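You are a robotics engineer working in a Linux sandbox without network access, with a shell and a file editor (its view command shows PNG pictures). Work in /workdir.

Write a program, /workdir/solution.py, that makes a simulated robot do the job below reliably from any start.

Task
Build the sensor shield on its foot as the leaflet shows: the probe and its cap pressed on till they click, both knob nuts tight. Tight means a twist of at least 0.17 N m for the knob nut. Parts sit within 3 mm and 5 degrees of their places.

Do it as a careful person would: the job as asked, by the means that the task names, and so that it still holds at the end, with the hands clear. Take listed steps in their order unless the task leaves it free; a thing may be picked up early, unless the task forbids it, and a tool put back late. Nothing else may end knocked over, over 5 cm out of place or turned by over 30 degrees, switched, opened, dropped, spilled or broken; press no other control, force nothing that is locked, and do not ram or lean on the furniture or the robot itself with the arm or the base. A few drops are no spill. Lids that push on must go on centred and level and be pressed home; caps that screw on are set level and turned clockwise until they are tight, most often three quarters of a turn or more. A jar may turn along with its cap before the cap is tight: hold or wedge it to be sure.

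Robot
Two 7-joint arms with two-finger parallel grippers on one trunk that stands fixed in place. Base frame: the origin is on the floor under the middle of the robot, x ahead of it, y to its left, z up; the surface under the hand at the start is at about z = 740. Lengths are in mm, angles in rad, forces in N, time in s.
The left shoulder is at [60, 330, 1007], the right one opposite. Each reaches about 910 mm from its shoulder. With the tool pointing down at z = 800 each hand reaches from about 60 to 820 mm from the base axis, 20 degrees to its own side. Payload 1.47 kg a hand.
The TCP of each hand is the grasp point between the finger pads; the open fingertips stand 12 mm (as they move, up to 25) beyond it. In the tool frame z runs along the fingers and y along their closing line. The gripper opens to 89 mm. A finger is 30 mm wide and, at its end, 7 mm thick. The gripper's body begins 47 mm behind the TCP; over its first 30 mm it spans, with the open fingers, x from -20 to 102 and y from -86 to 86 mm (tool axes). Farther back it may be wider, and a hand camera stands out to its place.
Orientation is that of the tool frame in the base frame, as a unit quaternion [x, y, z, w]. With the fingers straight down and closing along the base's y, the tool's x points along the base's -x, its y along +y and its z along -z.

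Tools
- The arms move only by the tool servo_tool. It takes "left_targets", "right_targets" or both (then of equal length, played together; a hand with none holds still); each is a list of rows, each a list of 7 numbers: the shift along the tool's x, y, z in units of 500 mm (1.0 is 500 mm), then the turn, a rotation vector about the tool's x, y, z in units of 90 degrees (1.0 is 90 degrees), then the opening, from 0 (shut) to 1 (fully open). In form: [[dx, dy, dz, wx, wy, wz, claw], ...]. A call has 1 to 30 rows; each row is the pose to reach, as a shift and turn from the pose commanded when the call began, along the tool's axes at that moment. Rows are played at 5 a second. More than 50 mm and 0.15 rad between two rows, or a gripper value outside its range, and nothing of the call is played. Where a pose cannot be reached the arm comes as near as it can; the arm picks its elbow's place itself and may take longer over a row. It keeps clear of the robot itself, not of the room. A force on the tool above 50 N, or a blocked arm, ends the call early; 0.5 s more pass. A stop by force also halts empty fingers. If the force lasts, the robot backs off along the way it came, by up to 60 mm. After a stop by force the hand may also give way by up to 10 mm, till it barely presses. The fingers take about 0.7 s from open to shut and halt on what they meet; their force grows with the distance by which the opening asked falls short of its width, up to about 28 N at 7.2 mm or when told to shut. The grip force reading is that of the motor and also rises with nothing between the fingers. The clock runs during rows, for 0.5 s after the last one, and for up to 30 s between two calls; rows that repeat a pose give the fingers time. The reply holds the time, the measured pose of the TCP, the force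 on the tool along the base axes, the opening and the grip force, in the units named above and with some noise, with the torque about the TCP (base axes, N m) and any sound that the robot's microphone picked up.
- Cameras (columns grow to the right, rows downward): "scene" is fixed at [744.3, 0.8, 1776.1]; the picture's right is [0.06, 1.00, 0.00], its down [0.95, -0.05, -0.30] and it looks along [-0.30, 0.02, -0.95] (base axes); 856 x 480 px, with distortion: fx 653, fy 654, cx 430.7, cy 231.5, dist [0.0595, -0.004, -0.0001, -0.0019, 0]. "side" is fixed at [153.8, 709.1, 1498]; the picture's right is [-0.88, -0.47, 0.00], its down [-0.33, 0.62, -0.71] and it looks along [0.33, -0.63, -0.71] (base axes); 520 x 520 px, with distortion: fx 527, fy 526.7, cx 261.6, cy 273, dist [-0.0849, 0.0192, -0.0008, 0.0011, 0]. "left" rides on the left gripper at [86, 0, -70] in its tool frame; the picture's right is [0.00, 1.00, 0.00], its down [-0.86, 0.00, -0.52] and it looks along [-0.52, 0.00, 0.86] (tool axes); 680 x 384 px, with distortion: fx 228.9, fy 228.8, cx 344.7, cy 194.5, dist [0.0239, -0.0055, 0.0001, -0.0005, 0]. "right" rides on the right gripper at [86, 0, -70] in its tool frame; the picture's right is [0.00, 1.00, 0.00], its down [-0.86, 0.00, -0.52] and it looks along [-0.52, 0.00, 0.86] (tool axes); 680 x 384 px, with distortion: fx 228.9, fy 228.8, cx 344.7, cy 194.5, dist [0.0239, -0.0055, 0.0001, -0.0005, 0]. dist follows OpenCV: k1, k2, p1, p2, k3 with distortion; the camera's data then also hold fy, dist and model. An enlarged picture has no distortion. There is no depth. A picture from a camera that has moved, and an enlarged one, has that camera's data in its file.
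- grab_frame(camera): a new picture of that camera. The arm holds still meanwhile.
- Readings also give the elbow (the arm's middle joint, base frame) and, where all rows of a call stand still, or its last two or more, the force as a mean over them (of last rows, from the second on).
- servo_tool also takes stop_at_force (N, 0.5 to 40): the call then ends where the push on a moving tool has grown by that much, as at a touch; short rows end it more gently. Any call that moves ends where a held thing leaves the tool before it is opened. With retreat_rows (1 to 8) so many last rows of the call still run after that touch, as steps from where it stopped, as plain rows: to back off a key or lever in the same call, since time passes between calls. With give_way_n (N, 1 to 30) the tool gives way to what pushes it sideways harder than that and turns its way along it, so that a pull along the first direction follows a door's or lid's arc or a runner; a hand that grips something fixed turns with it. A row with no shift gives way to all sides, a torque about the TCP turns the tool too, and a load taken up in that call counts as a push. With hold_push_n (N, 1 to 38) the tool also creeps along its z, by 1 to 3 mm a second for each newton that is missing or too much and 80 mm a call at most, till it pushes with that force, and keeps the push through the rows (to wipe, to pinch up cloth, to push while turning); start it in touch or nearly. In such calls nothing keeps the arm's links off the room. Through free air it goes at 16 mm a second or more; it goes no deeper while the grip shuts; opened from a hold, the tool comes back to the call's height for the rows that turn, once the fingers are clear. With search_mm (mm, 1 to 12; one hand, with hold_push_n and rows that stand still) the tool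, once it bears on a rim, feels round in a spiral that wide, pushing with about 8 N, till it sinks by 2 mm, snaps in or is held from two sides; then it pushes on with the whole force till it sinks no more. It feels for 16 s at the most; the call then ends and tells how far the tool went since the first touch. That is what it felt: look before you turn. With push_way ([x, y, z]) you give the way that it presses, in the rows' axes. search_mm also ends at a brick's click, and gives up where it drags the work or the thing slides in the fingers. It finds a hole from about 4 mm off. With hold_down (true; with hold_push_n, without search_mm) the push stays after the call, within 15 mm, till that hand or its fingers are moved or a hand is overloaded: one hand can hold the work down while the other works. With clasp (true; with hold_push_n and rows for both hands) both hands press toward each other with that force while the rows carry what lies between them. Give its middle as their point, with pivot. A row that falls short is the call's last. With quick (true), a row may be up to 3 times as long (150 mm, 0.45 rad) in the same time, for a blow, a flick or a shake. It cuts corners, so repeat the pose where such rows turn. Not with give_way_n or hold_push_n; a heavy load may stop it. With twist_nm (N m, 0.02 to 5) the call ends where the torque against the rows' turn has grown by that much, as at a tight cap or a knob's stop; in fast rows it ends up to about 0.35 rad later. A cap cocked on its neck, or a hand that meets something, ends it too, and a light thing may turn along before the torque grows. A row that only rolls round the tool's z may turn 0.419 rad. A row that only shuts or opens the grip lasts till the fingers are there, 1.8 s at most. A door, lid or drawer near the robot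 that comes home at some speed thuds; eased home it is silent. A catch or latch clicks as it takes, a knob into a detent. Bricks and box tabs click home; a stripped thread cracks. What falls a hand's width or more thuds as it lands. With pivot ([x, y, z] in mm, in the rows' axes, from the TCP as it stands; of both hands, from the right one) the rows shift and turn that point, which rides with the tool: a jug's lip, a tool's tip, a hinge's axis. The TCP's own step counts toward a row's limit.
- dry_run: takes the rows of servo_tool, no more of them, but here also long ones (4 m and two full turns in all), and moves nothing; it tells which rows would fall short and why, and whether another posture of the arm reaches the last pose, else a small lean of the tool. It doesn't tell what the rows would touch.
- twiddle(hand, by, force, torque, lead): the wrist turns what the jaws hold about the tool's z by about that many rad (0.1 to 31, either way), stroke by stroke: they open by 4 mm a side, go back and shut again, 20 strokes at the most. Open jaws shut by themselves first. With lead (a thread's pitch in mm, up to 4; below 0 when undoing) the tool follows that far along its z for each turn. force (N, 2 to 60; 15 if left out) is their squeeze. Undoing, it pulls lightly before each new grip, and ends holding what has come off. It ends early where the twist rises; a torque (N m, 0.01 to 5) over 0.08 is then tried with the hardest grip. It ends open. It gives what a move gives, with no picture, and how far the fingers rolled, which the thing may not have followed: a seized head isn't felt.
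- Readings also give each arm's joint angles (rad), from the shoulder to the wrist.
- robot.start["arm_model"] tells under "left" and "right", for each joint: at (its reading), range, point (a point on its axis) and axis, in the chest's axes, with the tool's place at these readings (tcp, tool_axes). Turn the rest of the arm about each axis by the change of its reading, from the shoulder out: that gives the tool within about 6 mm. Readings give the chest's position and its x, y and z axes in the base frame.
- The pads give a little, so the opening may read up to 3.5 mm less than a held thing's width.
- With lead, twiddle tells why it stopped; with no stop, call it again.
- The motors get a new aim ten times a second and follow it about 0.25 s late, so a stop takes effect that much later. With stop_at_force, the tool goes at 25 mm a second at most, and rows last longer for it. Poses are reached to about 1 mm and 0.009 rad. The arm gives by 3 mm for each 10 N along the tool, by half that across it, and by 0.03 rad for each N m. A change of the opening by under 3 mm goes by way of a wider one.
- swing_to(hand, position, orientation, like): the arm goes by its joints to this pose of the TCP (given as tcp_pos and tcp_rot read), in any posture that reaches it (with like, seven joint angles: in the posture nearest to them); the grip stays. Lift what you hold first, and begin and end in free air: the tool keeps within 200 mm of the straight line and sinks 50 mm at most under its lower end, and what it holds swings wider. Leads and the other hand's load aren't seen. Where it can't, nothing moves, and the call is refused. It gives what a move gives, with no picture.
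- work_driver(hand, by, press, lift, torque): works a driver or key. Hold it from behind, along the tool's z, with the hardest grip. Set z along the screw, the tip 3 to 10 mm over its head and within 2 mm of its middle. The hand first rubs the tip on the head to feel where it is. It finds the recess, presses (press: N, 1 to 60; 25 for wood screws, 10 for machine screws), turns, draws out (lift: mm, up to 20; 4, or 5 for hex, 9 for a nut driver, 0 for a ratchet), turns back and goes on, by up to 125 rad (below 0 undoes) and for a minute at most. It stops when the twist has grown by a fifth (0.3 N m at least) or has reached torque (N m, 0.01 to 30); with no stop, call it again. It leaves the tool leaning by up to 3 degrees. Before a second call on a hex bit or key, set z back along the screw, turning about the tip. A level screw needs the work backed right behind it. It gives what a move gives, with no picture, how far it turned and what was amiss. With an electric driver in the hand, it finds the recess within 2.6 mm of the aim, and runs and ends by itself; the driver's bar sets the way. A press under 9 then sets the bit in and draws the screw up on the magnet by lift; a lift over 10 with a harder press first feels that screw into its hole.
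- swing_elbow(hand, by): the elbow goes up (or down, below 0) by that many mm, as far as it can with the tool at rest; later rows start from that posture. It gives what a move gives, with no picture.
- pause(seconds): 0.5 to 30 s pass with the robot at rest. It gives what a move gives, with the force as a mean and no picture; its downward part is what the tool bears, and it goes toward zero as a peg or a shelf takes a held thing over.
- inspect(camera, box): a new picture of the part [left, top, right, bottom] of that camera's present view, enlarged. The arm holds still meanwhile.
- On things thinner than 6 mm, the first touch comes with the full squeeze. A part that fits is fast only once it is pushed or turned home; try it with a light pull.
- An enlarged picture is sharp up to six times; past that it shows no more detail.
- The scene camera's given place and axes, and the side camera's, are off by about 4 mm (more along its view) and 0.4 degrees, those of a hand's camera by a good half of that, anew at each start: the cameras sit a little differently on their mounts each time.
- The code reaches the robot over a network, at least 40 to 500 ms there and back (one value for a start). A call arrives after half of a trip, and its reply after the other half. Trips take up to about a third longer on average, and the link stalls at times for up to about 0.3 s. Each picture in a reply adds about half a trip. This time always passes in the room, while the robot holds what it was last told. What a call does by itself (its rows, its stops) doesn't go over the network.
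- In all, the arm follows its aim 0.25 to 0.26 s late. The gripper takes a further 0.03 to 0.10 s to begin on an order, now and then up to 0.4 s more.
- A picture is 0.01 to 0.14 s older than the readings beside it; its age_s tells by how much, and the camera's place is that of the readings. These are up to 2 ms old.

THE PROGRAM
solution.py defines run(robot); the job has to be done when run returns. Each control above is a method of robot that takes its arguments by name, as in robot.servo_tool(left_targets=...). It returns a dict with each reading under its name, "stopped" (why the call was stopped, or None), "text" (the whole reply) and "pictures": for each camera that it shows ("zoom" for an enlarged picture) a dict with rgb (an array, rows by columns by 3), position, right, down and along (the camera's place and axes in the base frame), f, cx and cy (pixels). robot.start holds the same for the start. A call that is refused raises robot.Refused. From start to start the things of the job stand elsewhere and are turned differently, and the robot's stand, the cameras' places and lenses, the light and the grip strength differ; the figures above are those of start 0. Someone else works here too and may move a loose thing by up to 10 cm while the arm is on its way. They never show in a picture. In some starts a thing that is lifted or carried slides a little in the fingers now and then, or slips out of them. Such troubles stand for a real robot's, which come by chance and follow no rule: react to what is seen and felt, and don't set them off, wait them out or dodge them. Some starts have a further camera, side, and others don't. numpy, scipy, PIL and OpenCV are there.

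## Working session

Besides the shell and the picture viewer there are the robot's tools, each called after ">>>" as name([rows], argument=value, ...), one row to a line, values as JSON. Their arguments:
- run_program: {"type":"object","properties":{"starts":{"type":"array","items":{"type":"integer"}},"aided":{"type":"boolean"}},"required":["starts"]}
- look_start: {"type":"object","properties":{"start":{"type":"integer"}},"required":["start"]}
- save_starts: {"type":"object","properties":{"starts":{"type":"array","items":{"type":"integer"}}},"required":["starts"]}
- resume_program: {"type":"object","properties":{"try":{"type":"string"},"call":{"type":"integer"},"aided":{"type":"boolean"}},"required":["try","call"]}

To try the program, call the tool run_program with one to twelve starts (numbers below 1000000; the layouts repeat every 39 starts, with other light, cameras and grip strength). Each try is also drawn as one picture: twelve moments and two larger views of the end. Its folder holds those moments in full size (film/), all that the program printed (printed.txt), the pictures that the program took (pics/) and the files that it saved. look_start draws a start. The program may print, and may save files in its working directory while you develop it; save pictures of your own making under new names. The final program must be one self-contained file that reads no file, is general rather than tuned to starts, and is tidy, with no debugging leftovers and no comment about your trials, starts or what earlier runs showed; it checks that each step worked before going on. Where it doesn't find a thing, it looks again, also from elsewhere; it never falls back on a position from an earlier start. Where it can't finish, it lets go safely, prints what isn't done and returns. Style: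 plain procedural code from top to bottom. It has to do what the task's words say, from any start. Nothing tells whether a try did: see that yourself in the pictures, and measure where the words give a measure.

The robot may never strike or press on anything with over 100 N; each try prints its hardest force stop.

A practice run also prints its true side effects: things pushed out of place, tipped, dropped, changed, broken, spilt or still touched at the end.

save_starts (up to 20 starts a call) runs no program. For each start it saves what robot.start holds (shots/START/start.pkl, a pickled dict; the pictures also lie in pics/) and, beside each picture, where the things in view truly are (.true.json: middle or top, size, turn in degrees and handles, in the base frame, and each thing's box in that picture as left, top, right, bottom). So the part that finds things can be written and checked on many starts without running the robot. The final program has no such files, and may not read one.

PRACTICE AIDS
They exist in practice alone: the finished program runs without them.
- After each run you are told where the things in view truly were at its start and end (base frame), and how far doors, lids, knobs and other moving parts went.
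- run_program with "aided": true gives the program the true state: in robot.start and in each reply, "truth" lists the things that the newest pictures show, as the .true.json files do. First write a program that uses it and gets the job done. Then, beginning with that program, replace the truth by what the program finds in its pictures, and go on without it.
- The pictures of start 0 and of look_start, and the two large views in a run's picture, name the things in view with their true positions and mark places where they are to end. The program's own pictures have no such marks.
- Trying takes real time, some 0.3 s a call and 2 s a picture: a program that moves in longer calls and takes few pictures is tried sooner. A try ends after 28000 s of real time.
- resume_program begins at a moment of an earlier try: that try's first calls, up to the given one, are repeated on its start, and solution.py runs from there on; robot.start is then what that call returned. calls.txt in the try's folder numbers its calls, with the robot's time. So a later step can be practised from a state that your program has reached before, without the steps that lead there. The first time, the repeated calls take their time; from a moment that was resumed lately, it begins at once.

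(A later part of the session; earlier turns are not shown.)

>>> run_program(starts=[115,116,117,118,119,120,121,122,123,124,125,126])

```text
start 115: the program ran to its end; ended at 1492 s after 722 calls; force stops 0; side effects: none; picture: runs/028_start115/film.png
truly, at the start (base frame, mm): shield spacer middle [759.0, 117.0, 759.0], turned 35.0 degrees; shield spacer middle [725.0, -218.0, 759.0], turned 51.0 degrees; louvre ring middle [535.0, 335.0, 763.0], turned -90.0 degrees; shield spacer middle [504.0, 228.0, 759.0], turned -14.0 degrees; shield spacer middle [711.0, 252.0, 759.0], turned 97.0 degrees; louvre ring middle [535.0, 485.0, 763.0], turned -90.0 degrees; shield spacer middle [589.0, -239.0, 748.0], turned -55.0 degrees; shield spacer middle [439.0, -155.0, 748.0], turned 124.0 degrees; louvre ring middle [685.0, 335.0, 763.0], turned -90.0 degrees; shield spacer middle [590.0, 57.0, 759.0], turned -97.0 degrees; shield spacer middle [538.0, 137.0, 759.0], turned -152.0 degrees; louvre ring middle [685.0, 485.0, 763.0], turned -90.0 degrees; shield spacer middle [533.0, 56.0, 759.0], turned -19.0 degrees; shield spacer middle [439.0, 69.0, 748.0], turned 157.0 degrees; shield roof middle [680.0, 0.0, 764.0], turned -90.0 degrees; temperature probe middle [531.0, 14.0, 775.0], turned -123.0 degrees
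truly, at the end (base frame, mm): shield spacer middle [633.0, 206.0, 812.0], turned 79.0 degrees; shield spacer middle [632.0, 133.0, 830.0], turned 142.0 degrees; louvre ring middle [633.0, 169.0, 802.0], turned -92.0 degrees; shield spacer middle [633.0, 207.0, 849.0], turned -1.0 degrees; shield spacer middle [633.0, 206.0, 775.0], turned 80.0 degrees; louvre ring middle [632.0, 170.0, 838.0], turned -92.0 degrees; shield spacer middle [631.0, 133.0, 849.0], turned -73.0 degrees; shield spacer middle [634.0, 207.0, 830.0], turned -159.0 degrees; louvre ring middle [633.0, 169.0, 783.0], turned -92.0 degrees; shield spacer middle [632.0, 133.0, 775.0], turned -84.0 degrees; shield spacer middle [633.0, 206.0, 793.0], turned -151.0 degrees; louvre ring middle [633.0, 169.0, 820.0], turned -92.0 degrees; shield spacer middle [631.0, 132.0, 793.0], turned 44.0 degrees; shield spacer middle [631.0, 132.0, 812.0], turned -114.0 degrees; shield roof middle [633.0, 170.0, 858.0], turned -92.0 degrees; temperature probe middle [632.0, 170.0, 791.0], turned -80.0 degrees
The sensor shield is built.

start 116: the program ran to its end; ended at 1310 s after 669 calls; force stops 0; side effects: none; picture: runs/028_start116/film.png
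truly, at the start (base frame, mm): shield spacer middle [423.0, 130.0, 759.0], turned 149.0 degrees; shield spacer middle [446.0, 71.0, 759.0], turned 48.0 degrees; louvre ring middle [435.0, 235.0, 763.0], turned -90.0 degrees; shield spacer middle [359.0, 142.0, 759.0], turned 133.0 degrees; shield spacer middle [655.0, -14.0, 759.0], turned -144.0 degrees; louvre ring middle [435.0, 385.0, 763.0], turned -90.0 degrees; shield spacer middle [471.0, -120.0, 759.0], turned -173.0 degrees; shield spacer middle [546.0, -345.0, 748.0], turned -69.0 degrees; louvre ring middle [585.0, 235.0, 763.0], turned -90.0 degrees; shield spacer middle [441.0, -5.0, 759.0], turned -82.0 degrees; shield spacer middle [648.0, 29.0, 759.0], turned 120.0 degrees; louvre ring middle [585.0, 385.0, 763.0], turned -90.0 degrees; shield spacer middle [393.0, -354.0, 748.0], turned -9.0 degrees; shield spacer middle [696.0, -215.0, 748.0], turned 52.0 degrees; shield roof middle [580.0, -100.0, 764.0], turned -90.0 degrees; temperature probe middle [338.0, 28.0, 764.0], turned 90.0 degrees
truly, at the end (base frame, mm): shield spacer middle [530.0, 108.0, 812.0], turned 162.0 degrees; shield spacer middle [531.0, 108.0, 775.0], turned -10.0 degrees; louvre ring middle [531.0, 71.0, 783.0], turned -90.0 degrees; shield spacer middle [530.0, 108.0, 830.0], turned 123.0 degrees; shield spacer middle [530.0, 34.0, 793.0], turned -154.0 degrees; louvre ring middle [530.0, 71.0, 838.0], turned -90.0 degrees; shield spacer middle [530.0, 35.0, 812.0], turned 178.0 degrees; shield spacer middle [530.0, 35.0, 849.0], turned -84.0 degrees; louvre ring middle [530.0, 70.0, 802.0], turned -90.0 degrees; shield spacer middle [530.0, 35.0, 775.0], turned -56.0 degrees; shield spacer middle [531.0, 108.0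, 793.0], turned 107.0 degrees; louvre ring middle [530.0, 71.0, 820.0], turned -90.0 degrees; shield spacer middle [531.0, 109.0, 849.0], turned -21.0 degrees; shield spacer middle [530.0, 34.0, 830.0], turned 72.0 degrees; shield roof middle [530.0, 72.0, 858.0], turned -91.0 degrees; temperature probe middle [530.0, 71.0, 791.0], turned 29.0 degrees
The sensor shield is built.

start 117: the program ran to its end; ended at 1397 s after 798 calls; force stops 0; side effects: none; picture: runs/028_start117/film.png
truly, at the start (base frame, mm): shield spacer middle [327.0, -320.0, 748.0], turned 9.0 degrees; shield spacer middle [547.0, 155.0, 759.0], turned 97.0 degrees; louvre ring middle [435.0, 235.0, 763.0], turned -90.0 degrees; shield spacer middle [439.0, -90.0, 759.0], turned 155.0 degrees; shield spacer middle [479.0, -89.0, 759.0], turned -63.0 degrees; louvre ring middle [435.0, 385.0, 763.0], turned -90.0 degrees; shield spacer middle [551.0, -341.0, 746.0], turned -2.0 degrees; shield spacer middle [444.0, 12.0, 759.0], turned 118.0 degrees; louvre ring middle [585.0, 235.0, 763.0], turned -90.0 degrees; shield spacer middle [360.0, -52.0, 759.0], turned -97.0 degrees; shield spacer middle [336.0, 19.0, 748.0], turned -129.0 degrees; louvre ring middle [585.0, 385.0, 763.0], turned -90.0 degrees; shield spacer middle [663.0, -146.0, 759.0], turned -131.0 degrees; shield spacer middle [336.0, -156.0, 748.0], turned -26.0 degrees; shield roof middle [580.0, -100.0, 764.0], turned -90.0 degrees; temperature probe middle [439.0, 90.0, 775.0], turned 111.0 degrees
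truly, at the end (base frame, mm): shield spacer middle [532.0, 110.0, 830.0], turned 13.0 degrees; shield spacer middle [531.0, 110.0, 775.0], turned 68.0 degrees; louvre ring middle [529.0, 72.0, 783.0], turned -92.0 degrees; shield spacer middle [530.0, 36.0, 812.0], turned 173.0 degrees; shield spacer middle [532.0, 109.0, 793.0], turned -56.0 degrees; louvre ring middle [531.0, 74.0, 838.0], turned -92.0 degrees; shield spacer middle [529.0, 36.0, 849.0], turned -69.0 degrees; shield spacer middle [529.0, 36.0, 775.0], turned 140.0 degrees; louvre ring middle [530.0, 73.0, 802.0], turned -92.0 degrees; shield spacer middle [532.0, 109.0, 812.0], turned -62.0 degrees; shield spacer middle [529.0, 37.0, 830.0], turned -40.0 degrees; louvre ring middle [530.0, 73.0, 820.0], turned -92.0 degrees; shield spacer middle [530.0, 36.0, 793.0], turned -98.0 degrees; shield spacer middle [532.0, 110.0, 849.0], turned 50.0 degrees; shield roof middle [530.0, 74.0, 858.0], turned -92.0 degrees; temperature probe middle [530.0, 73.0, 791.0], turned 94.0 degrees
Trying a spacer of level 5 again: the right hand did not get to [400.   2. 796.].
The sensor shield is built.

start 118: the program ran to its end; ended at 1431 s after 755 calls; force stops 1, the hardest at 50 N; side effects: none; picture: runs/028_start118/film.png
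truly, at the start (base frame, mm): shield spacer middle [372.0, -155.0, 748.0], turned -57.0 degrees; shield spacer middle [391.0, 291.0, 746.0], turned -97.0 degrees; louvre ring middle [485.0, 285.0, 763.0], turned -90.0 degrees; shield spacer middle [577.0, 29.0, 759.0], turned 83.0 degrees; shield spacer middle [711.0, -77.0, 759.0], turned -3.0 degrees; louvre ring middle [485.0, 435.0, 763.0], turned -90.0 degrees; shield spacer middle [551.0, -23.0, 759.0], turned -161.0 degrees; shield spacer middle [417.0, -291.0, 748.0], turned -88.0 degrees; louvre ring middle [635.0, 285.0, 763.0], turned -90.0 degrees; shield spacer middle [386.0, -78.0, 746.0], turned -84.0 degrees; shield spacer middle [732.0, -222.0, 748.0], turned -58.0 degrees; louvre ring middle [635.0, 435.0, 763.0], turned -90.0 degrees; shield spacer middle [504.0, -302.0, 746.0], turned 1.0 degrees; shield spacer middle [380.0, -45.0, 748.0], turned 8.0 degrees; shield roof middle [630.0, -50.0, 764.0], turned -90.0 degrees; temperature probe middle [679.0, 80.0, 775.0], turned -169.0 degrees
truly, at the end (base frame, mm): shield spacer middle [581.0, 157.0, 793.0], turned -20.0 degrees; shield spacer middle [580.0, 84.0, 849.0], turned 24.0 degrees; louvre ring middle [581.0, 121.0, 802.0], turned -91.0 degrees; shield spacer middle [582.0, 157.0, 775.0], turned 77.0 degrees; shield spacer middle [580.0, 84.0, 793.0], turned -11.0 degrees; louvre ring middle [581.0, 120.0, 838.0], turned -91.0 degrees; shield spacer middle [580.0, 83.0, 775.0], turned 170.0 degrees; shield spacer middle [580.0, 84.0, 812.0], turned -86.0 degrees; louvre ring middle [580.0, 120.0, 783.0], turned -91.0 degrees; shield spacer middle [581.0, 158.0, 830.0], turned 146.0 degrees; shield spacer middle [581.0, 158.0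, 849.0], turned 31.0 degrees; louvre ring middle [581.0, 121.0, 820.0], turned -91.0 degrees; shield spacer middle [580.0, 84.0, 830.0], turned -16.0 degrees; shield spacer middle [581.0, 158.0, 812.0], turned -65.0 degrees; shield roof middle [581.0, 121.0, 858.0], turned -91.0 degrees; temperature probe middle [581.0, 120.0, 791.0], turned 25.0 degrees
Trying the probe again: the left hand did not get to [578. 118. 820.].
The sensor shield is built.

start 119: the program ran to its end; ended at 1395 s after 714 calls; force stops 0; side effects: none; picture: runs/028_start119/film.png
truly, at the start (base frame, mm): shield spacer middle [547.0, -68.0, 759.0], turned 39.0 degrees; shield spacer middle [746.0, -263.0, 746.0], turned 84.0 degrees; louvre ring middle [493.0, 177.0, 763.0], turned 77.0 degrees; shield spacer middle [391.0, -101.0, 746.0], turned 90.0 degrees; shield spacer middle [415.0, -179.0, 759.0], turned 130.0 degrees; louvre ring middle [485.0, 335.0, 763.0], turned -90.0 degrees; shield spacer middle [417.0, -400.0, 748.0], turned 156.0 degrees; shield spacer middle [509.0, -62.0, 759.0], turned 15.0 degrees; louvre ring middle [635.0, 185.0, 763.0], turned -90.0 degrees; shield spacer middle [389.0, -234.0, 748.0], turned 50.0 degrees; shield spacer middle [734.0, -287.0, 748.0], turned -46.0 degrees; louvre ring middle [635.0, 335.0, 763.0], turned -90.0 degrees; shield spacer middle [481.0, -238.0, 759.0], turned 93.0 degrees; shield spacer middle [385.0, -148.0, 748.0], turned -15.0 degrees; shield roof middle [630.0, -150.0, 764.0], turned -90.0 degrees; temperature probe middle [391.0, 272.0, 764.0], turned -169.0 degrees
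truly, at the end (base frame, mm): shield spacer middle [581.0, 58.0, 775.0], turned 85.0 degrees; shield spacer middle [578.0, -15.0, 849.0], turned -9.0 degrees; louvre ring middle [581.0, 21.0, 783.0], turned 88.0 degrees; shield spacer middle [578.0, -16.0, 830.0], turned -145.0 degrees; shield spacer middle [582.0, 57.0, 793.0], turned -174.0 degrees; louvre ring middle [580.0, 20.0, 838.0], turned -93.0 degrees; shield spacer middle [581.0, 57.0, 830.0], turned 123.0 degrees; shield spacer middle [579.0, -16.0, 775.0], turned 13.0 degrees; louvre ring middle [579.0, 20.0, 802.0], turned -93.0 degrees; shield spacer middle [578.0, -17.0, 812.0], turned 123.0 degrees; shield spacer middle [581.0, 58.0, 849.0], turned -5.0 degrees; louvre ring middle [580.0, 21.0, 820.0], turned -93.0 degrees; shield spacer middle [578.0, -16.0, 793.0], turned 63.0 degrees; shield spacer middle [582.0, 58.0, 812.0], turned -26.0 degrees; shield roof middle [581.0, 22.0, 858.0], turned -93.0 degrees; temperature probe middle [580.0, 21.0, 791.0], turned 128.0 degrees
Trying a knob nut again: the nut has shifted too far in the fingers.
The sensor shield is built.

start 120: the program ran to its end; ended at 1652 s after 746 calls; force stops 1, the hardest at 50 N; side effects: none; picture: runs/028_start120/film.png
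truly, at the start (base frame, mm): shield spacer middle [358.0, 181.0, 759.0], turned 174.0 degrees; shield spacer middle [369.0, -15.0, 759.0], turned 180.0 degrees; louvre ring middle [440.0, 253.0, 763.0], turned -178.0 degrees; shield spacer middle [682.0, -181.0, 748.0], turned -85.0 degrees; shield spacer middle [327.0, -164.0, 748.0], turned -95.0 degrees; louvre ring middle [435.0, 435.0, 763.0], turned -90.0 degrees; shield spacer middle [415.0, -273.0, 759.0], turned 18.0 degrees; shield spacer middle [393.0, -94.0, 759.0], turned -98.0 degrees; louvre ring middle [604.0, 260.0, 763.0], turned 80.0 degrees; shield spacer middle [541.0, -269.0, 759.0], turned 127.0 degrees; shield spacer middle [339.0, -46.0, 748.0], turned 65.0 degrees; louvre ring middle [585.0, 435.0, 763.0], turned -90.0 degrees; shield spacer middle [588.0, -252.0, 759.0], turned 172.0 degrees; shield spacer middle [333.0, -109.0, 748.0], turned -64.0 degrees; shield roof middle [580.0, -50.0, 764.0], turned -90.0 degrees; temperature probe middle [332.0, 340.0, 764.0], turned 25.0 degrees
truly, at the end (base frame, mm): shield spacer middle [532.0, 157.0, 775.0], turned -152.0 degrees; shield spacer middle [527.0, 82.0, 775.0], turned -158.0 degrees; louvre ring middle [530.0, 119.0, 802.0], turned -94.0 degrees; shield spacer middle [527.0, 83.0, 849.0], turned -8.0 degrees; shield spacer middle [532.0, 156.0, 793.0], turned -40.0 degrees; louvre ring middle [530.0, 119.0, 838.0], turned -94.0 degrees; shield spacer middle [532.0, 157.0, 812.0], turned 75.0 degrees; shield spacer middle [527.0, 83.0, 812.0], turned 66.0 degrees; louvre ring middle [529.0, 119.0, 783.0], turned 86.0 degrees; shield spacer middle [533.0, 156.0, 849.0], turned 90.0 degrees; shield spacer middle [533.0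, 156.0, 830.0], turned 140.0 degrees; louvre ring middle [529.0, 120.0, 820.0], turned -94.0 degrees; shield spacer middle [527.0, 83.0, 830.0], turned 176.0 degrees; shield spacer middle [526.0, 82.0, 793.0], turned -42.0 degrees; shield roof middle [530.0, 120.0, 858.0], turned -95.0 degrees; temperature probe middle [530.0, 120.0, 791.0], turned -142.0 degrees
Trying the probe again: the left hand did not get to [529. 117. 822.].
The sensor shield is built.

start 121: the program ran to its end; ended at 1486 s after 658 calls; force stops 0; side effects: none; picture: runs/028_start121/film.png
truly, at the start (base frame, mm): shield spacer middle [341.0, 304.0, 748.0], turned 135.0 degrees; shield spacer middle [327.0, 270.0, 746.0], turned 82.0 degrees; louvre ring middle [435.0, 285.0, 763.0], turned -90.0 degrees; shield spacer middle [654.0, 68.0, 759.0], turned 137.0 degrees; shield spacer middle [501.0, -287.0, 748.0], turned -54.0 degrees; louvre ring middle [435.0, 435.0, 763.0], turned -90.0 degrees; shield spacer middle [684.0, -242.0, 748.0], turned 71.0 degrees; shield spacer middle [336.0, 102.0, 748.0], turned -51.0 degrees; louvre ring middle [585.0, 285.0, 763.0], turned -90.0 degrees; shield spacer middle [324.0, -17.0, 748.0], turned -115.0 degrees; shield spacer middle [369.0, -88.0, 759.0], turned -176.0 degrees; louvre ring middle [585.0, 435.0, 763.0], turned -90.0 degrees; shield spacer middle [663.0, -26.0, 759.0], turned -53.0 degrees; shield spacer middle [488.0, -69.0, 759.0], turned 70.0 degrees; shield roof middle [580.0, -50.0, 764.0], turned -90.0 degrees; temperature probe middle [326.0, 412.0, 748.0], turned -89.0 degrees
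truly, at the end (base frame, mm): shield spacer middle [531.0, 86.0, 830.0], turned -136.0 degrees; shield spacer middle [533.0, 159.0, 830.0], turned 40.0 degrees; louvre ring middle [532.0, 121.0, 802.0], turned -92.0 degrees; shield spacer middle [533.0, 159.0, 775.0], turned 125.0 degrees; shield spacer middle [533.0, 159.0, 849.0], turned -61.0 degrees; louvre ring middle [531.0, 122.0, 838.0], turned -92.0 degrees; shield spacer middle [530.0, 85.0, 849.0], turned 26.0 degrees; shield spacer middle [530.0, 85.0, 812.0], turned 18.0 degrees; louvre ring middle [531.0, 121.0, 783.0], turned -92.0 degrees; shield spacer middle [531.0, 85.0, 793.0], turned -51.0 degrees; shield spacer middle [532.0, 158.0, 812.0], turned -158.0 degrees; louvre ring middle [531.0, 121.0, 820.0], turned -92.0 degrees; shield spacer middle [533.0, 158.0, 793.0], turned 0.0 degrees; shield spacer middle [531.0, 86.0, 775.0], turned 94.0 degrees; shield roof middle [532.0, 123.0, 858.0], turned -92.0 degrees; temperature probe middle [532.0, 122.0, 791.0], turned 167.0 degrees
The sensor shield is built.

start 122: the program ran to its end; ended at 1440 s after 719 calls; force stops 0; side effects: none; picture: runs/028_start122/film.png
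truly, at the start (base frame, mm): shield spacer middle [567.0, 204.0, 759.0], turned -156.0 degrees; shield spacer middle [633.0, 60.0, 759.0], turned 176.0 degrees; louvre ring middle [435.0, 285.0, 763.0], turned -90.0 degrees; shield spacer middle [356.0, 188.0, 759.0], turned -171.0 degrees; shield spacer middle [662.0, 125.0, 759.0], turned 91.0 degrees; louvre ring middle [435.0, 435.0, 763.0], turned -90.0 degrees; shield spacer middle [374.0, -7.0, 759.0], turned 84.0 degrees; shield spacer middle [691.0, -145.0, 748.0], turned -135.0 degrees; louvre ring middle [585.0, 285.0, 763.0], turned -90.0 degrees; shield spacer middle [328.0, -52.0, 748.0], turned -13.0 degrees; shield spacer middle [471.0, -299.0, 748.0], turned -67.0 degrees; louvre ring middle [585.0, 435.0, 763.0], turned -90.0 degrees; shield spacer middle [322.0, -239.0, 746.0], turned -89.0 degrees; shield spacer middle [340.0, -293.0, 748.0], turned 70.0 degrees; shield roof middle [580.0, -50.0, 764.0], turned -90.0 degrees; temperature probe middle [445.0, 8.0, 775.0], turned 133.0 degrees
truly, at the end (base frame, mm): shield spacer middle [530.0, 156.0, 793.0], turned -175.0 degrees; shield spacer middle [531.0, 157.0, 775.0], turned -139.0 degrees; louvre ring middle [530.0, 120.0, 802.0], turned -90.0 degrees; shield spacer middle [530.0, 83.0, 775.0], turned -178.0 degrees; shield spacer middle [531.0, 84.0, 793.0], turned 136.0 degrees; louvre ring middle [531.0, 120.0, 838.0], turned -90.0 degrees; shield spacer middle [530.0, 156.0, 812.0], turned 142.0 degrees; shield spacer middle [531.0, 157.0, 830.0], turned -136.0 degrees; louvre ring middle [530.0, 119.0, 783.0], turned -90.0 degrees; shield spacer middle [531.0, 83.0, 812.0], turned 37.0 degrees; shield spacer middle [531.0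, 84.0, 830.0], turned -83.0 degrees; louvre ring middle [530.0, 119.0, 820.0], turned -90.0 degrees; shield spacer middle [531.0, 84.0, 849.0], turned 48.0 degrees; shield spacer middle [530.0, 157.0, 849.0], turned 114.0 degrees; shield roof middle [531.0, 120.0, 858.0], turned -90.0 degrees; temperature probe middle [531.0, 120.0, 791.0], turned 103.0 degrees
The sensor shield is built.

start 123: the program ran to its end; ended at 1421 s after 785 calls; force stops 0; side effects: none; picture: runs/028_start123/film.png
truly, at the start (base frame, mm): shield spacer middle [378.0, -32.0, 759.0], turned 116.0 degrees; shield spacer middle [496.0, 201.0, 759.0], turned -167.0 degrees; louvre ring middle [326.0, 278.0, 763.0], turned 95.0 degrees; shield spacer middle [577.0, 93.0, 759.0], turned 73.0 degrees; shield spacer middle [266.0, 70.0, 746.0], turned -83.0 degrees; louvre ring middle [385.0, 435.0, 763.0], turned -90.0 degrees; shield spacer middle [466.0, -294.0, 748.0], turned -161.0 degrees; shield spacer middle [272.0, 111.0, 748.0], turned 147.0 degrees; louvre ring middle [535.0, 285.0, 763.0], turned -90.0 degrees; shield spacer middle [332.0, -272.0, 759.0], turned 81.0 degrees; shield spacer middle [289.0, -143.0, 746.0], turned 144.0 degrees; louvre ring middle [535.0, 435.0, 763.0], turned -90.0 degrees; shield spacer middle [553.0, -272.0, 759.0], turned -37.0 degrees; shield spacer middle [279.0, -3.0, 748.0], turned -138.0 degrees; shield roof middle [500.0, -36.0, 764.0], turned -4.0 degrees; temperature probe middle [441.0, 301.0, 775.0], turned 21.0 degrees
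truly, at the end (base frame, mm): shield spacer middle [480.0, 83.0, 775.0], turned 123.0 degrees; shield spacer middle [481.0, 84.0, 812.0], turned 171.0 degrees; louvre ring middle [481.0, 120.0, 802.0], turned 89.0 degrees; shield spacer middle [482.0, 157.0, 775.0], turned 86.0 degrees; shield spacer middle [481.0, 157.0, 830.0], turned 160.0 degrees; louvre ring middle [481.0, 120.0, 838.0], turned -91.0 degrees; shield spacer middle [481.0, 157.0, 849.0], turned -172.0 degrees; shield spacer middle [481.0, 157.0, 793.0], turned -144.0 degrees; louvre ring middle [480.0, 120.0, 783.0], turned -90.0 degrees; shield spacer middle [481.0, 157.0, 812.0], turned 138.0 degrees; shield spacer middle [481.0, 84.0, 849.0], turned -119.0 degrees; louvre ring middle [482.0, 120.0, 820.0], turned -90.0 degrees; shield spacer middle [481.0, 84.0, 830.0], turned -36.0 degrees; shield spacer middle [481.0, 83.0, 793.0], turned -80.0 degrees; shield roof middle [482.0, 121.0, 858.0], turned 90.0 degrees; temperature probe middle [481.0, 120.0, 791.0], turned 20.0 degrees
The sensor shield is built.

start 124: the program ran to its end; ended at 1657 s after 904 calls; force stops 0; side effects: none; picture: runs/028_start124/film.png
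truly, at the start (base frame, mm): shield spacer middle [338.0, -180.0, 748.0], turned 108.0 degrees; shield spacer middle [338.0, 310.0, 748.0], turned 121.0 degrees; louvre ring middle [435.0, 335.0, 763.0], turned -90.0 degrees; shield spacer middle [665.0, 126.0, 759.0], turned 48.0 degrees; shield spacer middle [404.0, -219.0, 759.0], turned -44.0 degrees; louvre ring middle [435.0, 485.0, 763.0], turned -90.0 degrees; shield spacer middle [336.0, -31.0, 748.0], turned 151.0 degrees; shield spacer middle [430.0, -25.0, 759.0], turned 127.0 degrees; louvre ring middle [585.0, 335.0, 763.0], turned -90.0 degrees; shield spacer middle [377.0, 30.0, 759.0], turned -86.0 degrees; shield spacer middle [655.0, 92.0, 759.0], turned 8.0 degrees; louvre ring middle [585.0, 485.0, 763.0], turned -90.0 degrees; shield spacer middle [334.0, -217.0, 748.0], turned 15.0 degrees; shield spacer middle [493.0, 20.0, 759.0], turned -96.0 degrees; shield roof middle [580.0, 0.0, 764.0], turned -90.0 degrees; temperature probe middle [326.0, -109.0, 764.0], turned 34.0 degrees
truly, at the end (base frame, mm): shield spacer middle [529.0, 207.0, 849.0], turned -157.0 degrees; shield spacer middle [530.0, 207.0, 830.0], turned 26.0 degrees; louvre ring middle [530.0, 170.0, 802.0], turned -90.0 degrees; shield spacer middle [530.0, 134.0, 849.0], turned 15.0 degrees; shield spacer middle [529.0, 207.0, 812.0], turned 18.0 degrees; louvre ring middle [530.0, 171.0, 838.0], turned -90.0 degrees; shield spacer middle [530.0, 133.0, 812.0], turned -114.0 degrees; shield spacer middle [530.0, 133.0, 793.0], turned 167.0 degrees; louvre ring middle [529.0, 169.0, 783.0], turned -90.0 degrees; shield spacer middle [529.0, 207.0, 793.0], turned -44.0 degrees; shield spacer middle [530.0, 206.0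, 775.0], turned 1.0 degrees; louvre ring middle [531.0, 170.0, 820.0], turned -90.0 degrees; shield spacer middle [530.0, 134.0, 830.0], turned 92.0 degrees; shield spacer middle [531.0, 133.0, 775.0], turned -52.0 degrees; shield roof middle [529.0, 171.0, 858.0], turned -90.0 degrees; temperature probe middle [530.0, 170.0, 791.0], turned -40.0 degrees
The sensor shield is built.

start 125: the program ran to its end; ended at 1572 s after 867 calls; force stops 0; side effects: none; picture: runs/028_start125/film.png
truly, at the start (base frame, mm): shield spacer middle [335.0, 135.0, 746.0], turned -75.0 degrees; shield spacer middle [450.0, 36.0, 759.0], turned 180.0 degrees; louvre ring middle [398.0, 224.0, 763.0], turned 97.0 degrees; shield spacer middle [498.0, 222.0, 759.0], turned 24.0 degrees; shield spacer middle [623.0, 31.0, 759.0], turned 174.0 degrees; louvre ring middle [435.0, 385.0, 763.0], turned -90.0 degrees; shield spacer middle [324.0, -76.0, 748.0], turned 16.0 degrees; shield spacer middle [614.0, 129.0, 759.0], turned 119.0 degrees; louvre ring middle [585.0, 235.0, 763.0], turned -90.0 degrees; shield spacer middle [684.0, -167.0, 748.0], turned 46.0 degrees; shield spacer middle [435.0, -339.0, 748.0], turned -94.0 degrees; louvre ring middle [585.0, 385.0, 763.0], turned -90.0 degrees; shield spacer middle [467.0, -149.0, 759.0], turned -5.0 degrees; shield spacer middle [683.0, -276.0, 748.0], turned -19.0 degrees; shield roof middle [574.0, -76.0, 764.0], turned -177.0 degrees; temperature probe middle [481.0, -60.0, 775.0], turned 170.0 degrees
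truly, at the end (base frame, mm): shield spacer middle [532.0, 108.0, 849.0], turned -113.0 degrees; shield spacer middle [530.0, 34.0, 775.0], turned 114.0 degrees; louvre ring middle [530.0, 72.0, 783.0], turned 90.0 degrees; shield spacer middle [530.0, 35.0, 793.0], turned -62.0 degrees; shield spacer middle [532.0, 108.0, 775.0], turned 167.0 degrees; louvre ring middle [531.0, 71.0, 838.0], turned -91.0 degrees; shield spacer middle [531.0, 109.0, 812.0], turned 74.0 degrees; shield spacer middle [531.0, 109.0, 793.0], turned 118.0 degrees; louvre ring middle [531.0, 73.0, 802.0], turned -91.0 degrees; shield spacer middle [531.0, 108.0, 830.0], turned 43.0 degrees; shield spacer middle [530.0, 35.0, 830.0], turned -96.0 degrees; louvre ring middle [530.0, 72.0, 820.0], turned -91.0 degrees; shield spacer middle [530.0, 35.0, 812.0], turned -9.0 degrees; shield spacer middle [530.0, 35.0, 849.0], turned -10.0 degrees; shield roof middle [531.0, 72.0, 858.0], turned -91.0 degrees; temperature probe middle [531.0, 72.0, 791.0], turned 153.0 degrees
Trying a spacer of level 2 again: the spacer sticks on the rod.
Trying ring 4 again: the ring is not between the fingers.
The sensor shield is built.

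start 126: the program ran to its end; ended at 1493 s after 744 calls; force stops 0; side effects: none; picture: runs/028_start126/film.png
truly, at the start (base frame, mm): shield spacer middle [328.0, -308.0, 748.0], turned 120.0 degrees; shield spacer middle [659.0, 9.0, 759.0], turned 106.0 degrees; louvre ring middle [435.0, 135.0, 763.0], turned -90.0 degrees; shield spacer middle [688.0, -292.0, 748.0], turned 180.0 degrees; shield spacer middle [663.0, -154.0, 759.0], turned -55.0 degrees; louvre ring middle [435.0, 285.0, 763.0], turned -90.0 degrees; shield spacer middle [337.0, 27.0, 748.0], turned 41.0 degrees; shield spacer middle [481.0, -200.0, 759.0], turned 75.0 degrees; louvre ring middle [585.0, 135.0, 763.0], turned -90.0 degrees; shield spacer middle [328.0, -116.0, 748.0], turned 124.0 degrees; shield spacer middle [364.0, -185.0, 759.0], turned 64.0 degrees; louvre ring middle [585.0, 285.0, 763.0], turned -90.0 degrees; shield spacer middle [680.0, -338.0, 748.0], turned -6.0 degrees; shield spacer middle [459.0, -422.0, 759.0], turned 67.0 degrees; shield roof middle [580.0, -200.0, 764.0], turned -90.0 degrees; temperature probe middle [332.0, 195.0, 764.0], turned -79.0 degrees
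truly, at the end (base frame, mm): shield spacer middle [531.0, -65.0, 812.0], turned 173.0 degrees; shield spacer middle [530.0, 9.0, 775.0], turned 76.0 degrees; louvre ring middle [530.0, -27.0, 802.0], turned -90.0 degrees; shield spacer middle [531.0, -65.0, 830.0], turned 149.0 degrees; shield spacer middle [531.0, -65.0, 793.0], turned -62.0 degrees; louvre ring middle [531.0, -27.0, 838.0], turned -90.0 degrees; shield spacer middle [531.0, 9.0, 830.0], turned 17.0 degrees; shield spacer middle [531.0, -65.0, 775.0], turned 72.0 degrees; louvre ring middle [532.0, -28.0, 783.0], turned -90.0 degrees; shield spacer middle [531.0, 8.0, 793.0], turned 52.0 degrees; shield spacer middle [531.0, 8.0, 812.0], turned 132.0 degrees; louvre ring middle [530.0, -27.0, 820.0], turned -90.0 degrees; shield spacer middle [530.0, -65.0, 849.0], turned -98.0 degrees; shield spacer middle [531.0, 9.0, 849.0], turned 69.0 degrees; shield roof middle [531.0, -28.0, 858.0], turned -90.0 degrees; temperature probe middle [531.0, -28.0, 791.0], turned -139.0 degrees
Trying the roof again: the right hand was stopped on its way up.
The sensor shield is built.
```

```bash
cd /workdir; for s in 115 116 117 118 119 120 121 122 123 124 125 126; do echo "== $s $(grep -c snap runs/028_start$s/o.txt) snaps $(grep -c "'pop" runs/028_start$s/o.txt) pops; $(grep ^real runs/028_start$s/o.txt)"; grep -E "turn_nut" runs/028_start$s/o.txt | sed -E 's/.*\] F \[[^]]*\] T \[[^,]*, [^,]*, ([^]]*)\] w [0-9.]* (.{0,30}).*/\1 \2|/' | sed -E 's/ +\{.*\|/|/; s/row [0-9]+ of [0-9]+: the torque.*\|/T|/' | tr '\n' ' '; echo; done
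```

```text
== 115 2 snaps 0 pops; real 3099 sim [1491.4, 722]
-0.13 row 25: the torque grew by the| 0.36| -0.16 row 23: the torque grew by the| 0.32| -0.17 row 16: the torque grew by the| 0.42| -0.19 row 13: the torque grew by the| 0.27| 
== 116 2 snaps 0 pops; real 2875 sim [1309.9, 669]
-0.13 row 21: the torque grew by the| 0.22| -0.1 row 24: the torque grew by the| 0.2| -0.12 row 12: the torque grew by the| 0.19| -0.13 row 15: the torque grew by the| 0.2| 
== 117 2 snaps 0 pops; real 3019 sim [1397.1, 798]
-0.15 row 22: the torque grew by the| 0.21| -0.04 row 22: the torque grew by the| 0.27| -0.12 row 13: the torque grew by the| 0.3| -0.16 row 13: the torque grew by the| 0.33| 
== 118 2 snaps 0 pops; real 2977 sim [1430.8, 755]
-0.05 row 21: the torque grew by the| 0.29| 0.13| -0.16 row 15: the torque grew by the| 0.26| -0.19 row 11: the torque grew by the| 0.25| -0.07 row 19: the torque grew by the| 0.34| 
== 119 2 snaps 0 pops; real 2952 sim [1395.0, 714]
-0.14 row 17: the torque grew by the| 0.22| -0.13 row 23: the torque grew by the| 0.28| -0.04 row 21: the torque grew by the| 0.01| -0.16 row 13: the torque grew by the| 0.32| 
== 120 2 snaps 0 pops; real 3372 sim [1652.2, 746]
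-0.08 row 23: the torque grew by the| 0.25| -0.03 row 16: the torque grew by the| 0.3| -0.26 row 15: the torque grew by the| 0.4| -0.18 row 19: the torque grew by the| 0.35| 
== 121 2 snaps 0 pops; real 3122 sim [1485.7, 658]
0.19| -0.08 row 15: the torque grew by the| 0.03| 0.02| 0.01 row 11: the torque grew by the| 0.13| -0.1 row 16: the torque grew by the| 0.19| 0.03 row 12: the torque grew by the| 0.04| 
== 122 2 snaps 0 pops; real 3190 sim [1439.6, 719]
-0.09 row 19: the torque grew by the| 0.3| -0.13 row 25: the torque grew by the| 0.31| -0.07 row 10: the torque grew by the| 0.29| -0.14 row 17: the torque grew by the| 0.45| 
== 123 2 snaps 0 pops; real 2986 sim [1420.5, 785]
-0.12 row 23: the torque grew by the| 0.31| -0.04 row 20: the torque grew by the| 0.38| -0.14 row 14: the torque grew by the| 0.35| -0.18 row 9: the torque grew by the | 0.39| 
== 124 2 snaps 0 pops; real 3293 sim [1656.9, 904]
-0.14 row 22: the torque grew by the| 0.23| -0.07 row 23: the torque grew by the| 0.3| -0.13 row 12: the torque grew by the| 0.41| -0.15 row 13: the torque grew by the| 0.34| 
== 125 2 snaps 0 pops; real 3436 sim [1571.5, 867]
0.09| 0.07 row 15: the torque grew by the| 0.04| 0.03| -0.18 row 16: the torque grew by the| 0.17| -0.22 row 24: the torque grew by the| 0.07| 0.04 row 19: the torque grew by the| 0.03| 
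== 126 2 snaps 0 pops; real 3318 sim [1493.2, 744]
0.01 row 20: the torque grew by the| 0.3| -0.12 row 18: the torque grew by the| 0.28| -0.17 row 11: the torque grew by the| 0.38| -0.22 row 9: the torque grew by the | 0.36| 
```

```bash
cd /workdir; for s in 118 120 117 126; do echo "== $s"; grep -n -B9 -A3 -E "^   > (swing|travel|cross).*(force|block|FORCE)|swing False" runs/028_start$s/o.txt | cut -c1-330 | head -32; done
```

```text
== 118
3-take_stock t96 c45 v17 19: cap [676.5 140.  765. ] 0.55 | nut [ 738.4 -158.2  749. ] 0.57 | nut [473.1 -79.5 760. ] 0.47 | probe [678.5  79.9 774.5] 0.34 | ring [634.2 435.1 763. ] 0.50 | ring [634.2 285.4 763. ] 0.48 | ring [484.  284.7 763. ] 0.47 | ring [484. 435. 763.] 0.46 | roof [629.4 -50.5 763.8] 0.50 | spacer [379.1 -
4-get_bearings t96 c45 v17 checkpoint 0 built 1 real 355
5-look_closely t134 c50 v18 probe [678.5  79.9 774.5] 0.34 -> probe [678.7  80.5 774.5] 0.48 n19
6-line_up t134 c50 v18 left probe [678.7  80.5 774.5] 0.48 take yaw 30 tilt 0 bite 62 -> press  yaw 60 tilt 0 cost 1.3
7-settle 0.7 [0. 0. 2.] [0.9,-0.6,1.1] [0.8,-0.4,-0.4] [-0.5,0.3,-0.7]
8-settle 1.0 [0. 0. 2.] [-1.3,0.3,-0.7] [-0.2,-0.1,-0.4]
9-seen_in_hand t144 c57 v19  d [-0.2 -0.1 -0. ] rot [ 0. -0.  0.] score 0.45 offset [-0.72  0.11  0.82]
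10-pick_up t145 c58 v19 w 15.9 held [-1.9 -0.1 34.1]
11-shift_foot t149 c61 v20  [-0.06  0.03] 0.00 -> [578.78 119.93] 90.0
12:   > travel<glide<put [151.8, 63] [576.6 117.7 822.5] F [-1.0, 0.9, 1.0] T [0.0, -0.03, 0.01] w 15.9 row 3: the force on the tool passed its limit at 50 N (the readings are from after the stop) {}
13-   > lower<set_down<put [162.4, 68] [451.4  50.1 784.7] F [0.4, -0.3, -0.4] T [-0.05, -0.02, 0.01] w 15.9 row 12: FORCE {}
14-set_down t162 c68 v20 off [-0.5  0.3 -0.4] F [0.4, -0.3, -0.4] w 15.9
15-look_closely t179 c76 v22 probe [450.   50.  774.5] 1.00 -> probe [450.5  50.6 774.5] 0.49 n19
== 120
28-settle 0.35 [-9. -1. -1.] [1.0,-0.1,8.8] [1.3,-0.5,8.7]
29-   > lower<feel_down<press_on [215.5, 86] [529.8 118.3 822.3] F [-0.5, 0.5, 0.7] T [-0.06, 0.0, 0.01] w 15.8 row 4: FORCE {}
30-   > lower<feel_down<press_on [217.4, 87] [529.5 118.2 822.2] F [0.9, 0.7, 0.4] T [-0.04, 0.05, 0.03] w 15.8 row 4: FORCE {}
31-   > lower<feel_down<press_on [218.9, 88] [529.3 118.6 822.5] F [1.5, 2.0, 0.1] T [-0.15, 0.05, 0.08] w 15.8 row 2: FORCE {}
32-   > feel_down<press_on<put [224.7, 89] [525.7 122.1 811.6] F [-0.3, -0.3, 0.5] T [0.03, -0.01, 0.0] w 15.8 row 5: it sank and bears again, or is held from two sides {'went': [-4.2, 4.0, -10.8]}
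33-yielding t226 c90 v23 -1.2 F [-0.8, 0.1, 2.8] T [0.01, 0.02, 0.03] [525.8 122.  811.5]
34-yielding t228 c91 v23 -1.2 F [-1.2, 0.1, 7.6] T [0.06, 0.08, -0.03] [526.1 121.9 811.5]
35-feel_down t228 c91 v23 False h 8.2 F [-1.2, 0.1, 7.6]
36-shift_foot t236 c94 v24  [ 0.15 -1.47] -1.10 -> [529.81 119.06] 87.7
37:   > travel<glide<press_on [240.3, 96] [528.1 117.6 822.6] F [-0.4, 1.1, -0.1] T [-0.1, -0.05, 0.02] w 15.8 row 3: the force on the tool passed its limit at 50 N (the readings are from after the stop) {}
38- TROUBLE in press_on [240.3, 96] the left hand did not get to [529. 117. 822.]
39-   > lower<set_down<put [252.7, 101] [402.7  49.4 787.2] F [-1.1, 0.4, -1.7] T [0.0, 0.0, 0.01] w 15.8 row 12: FORCE {}
40-set_down t253 c101 v24 off [ 0.5 -0.4 -0.2] F [-1.1, 0.4, -1.7] w 15.8
== 117
== 126
```

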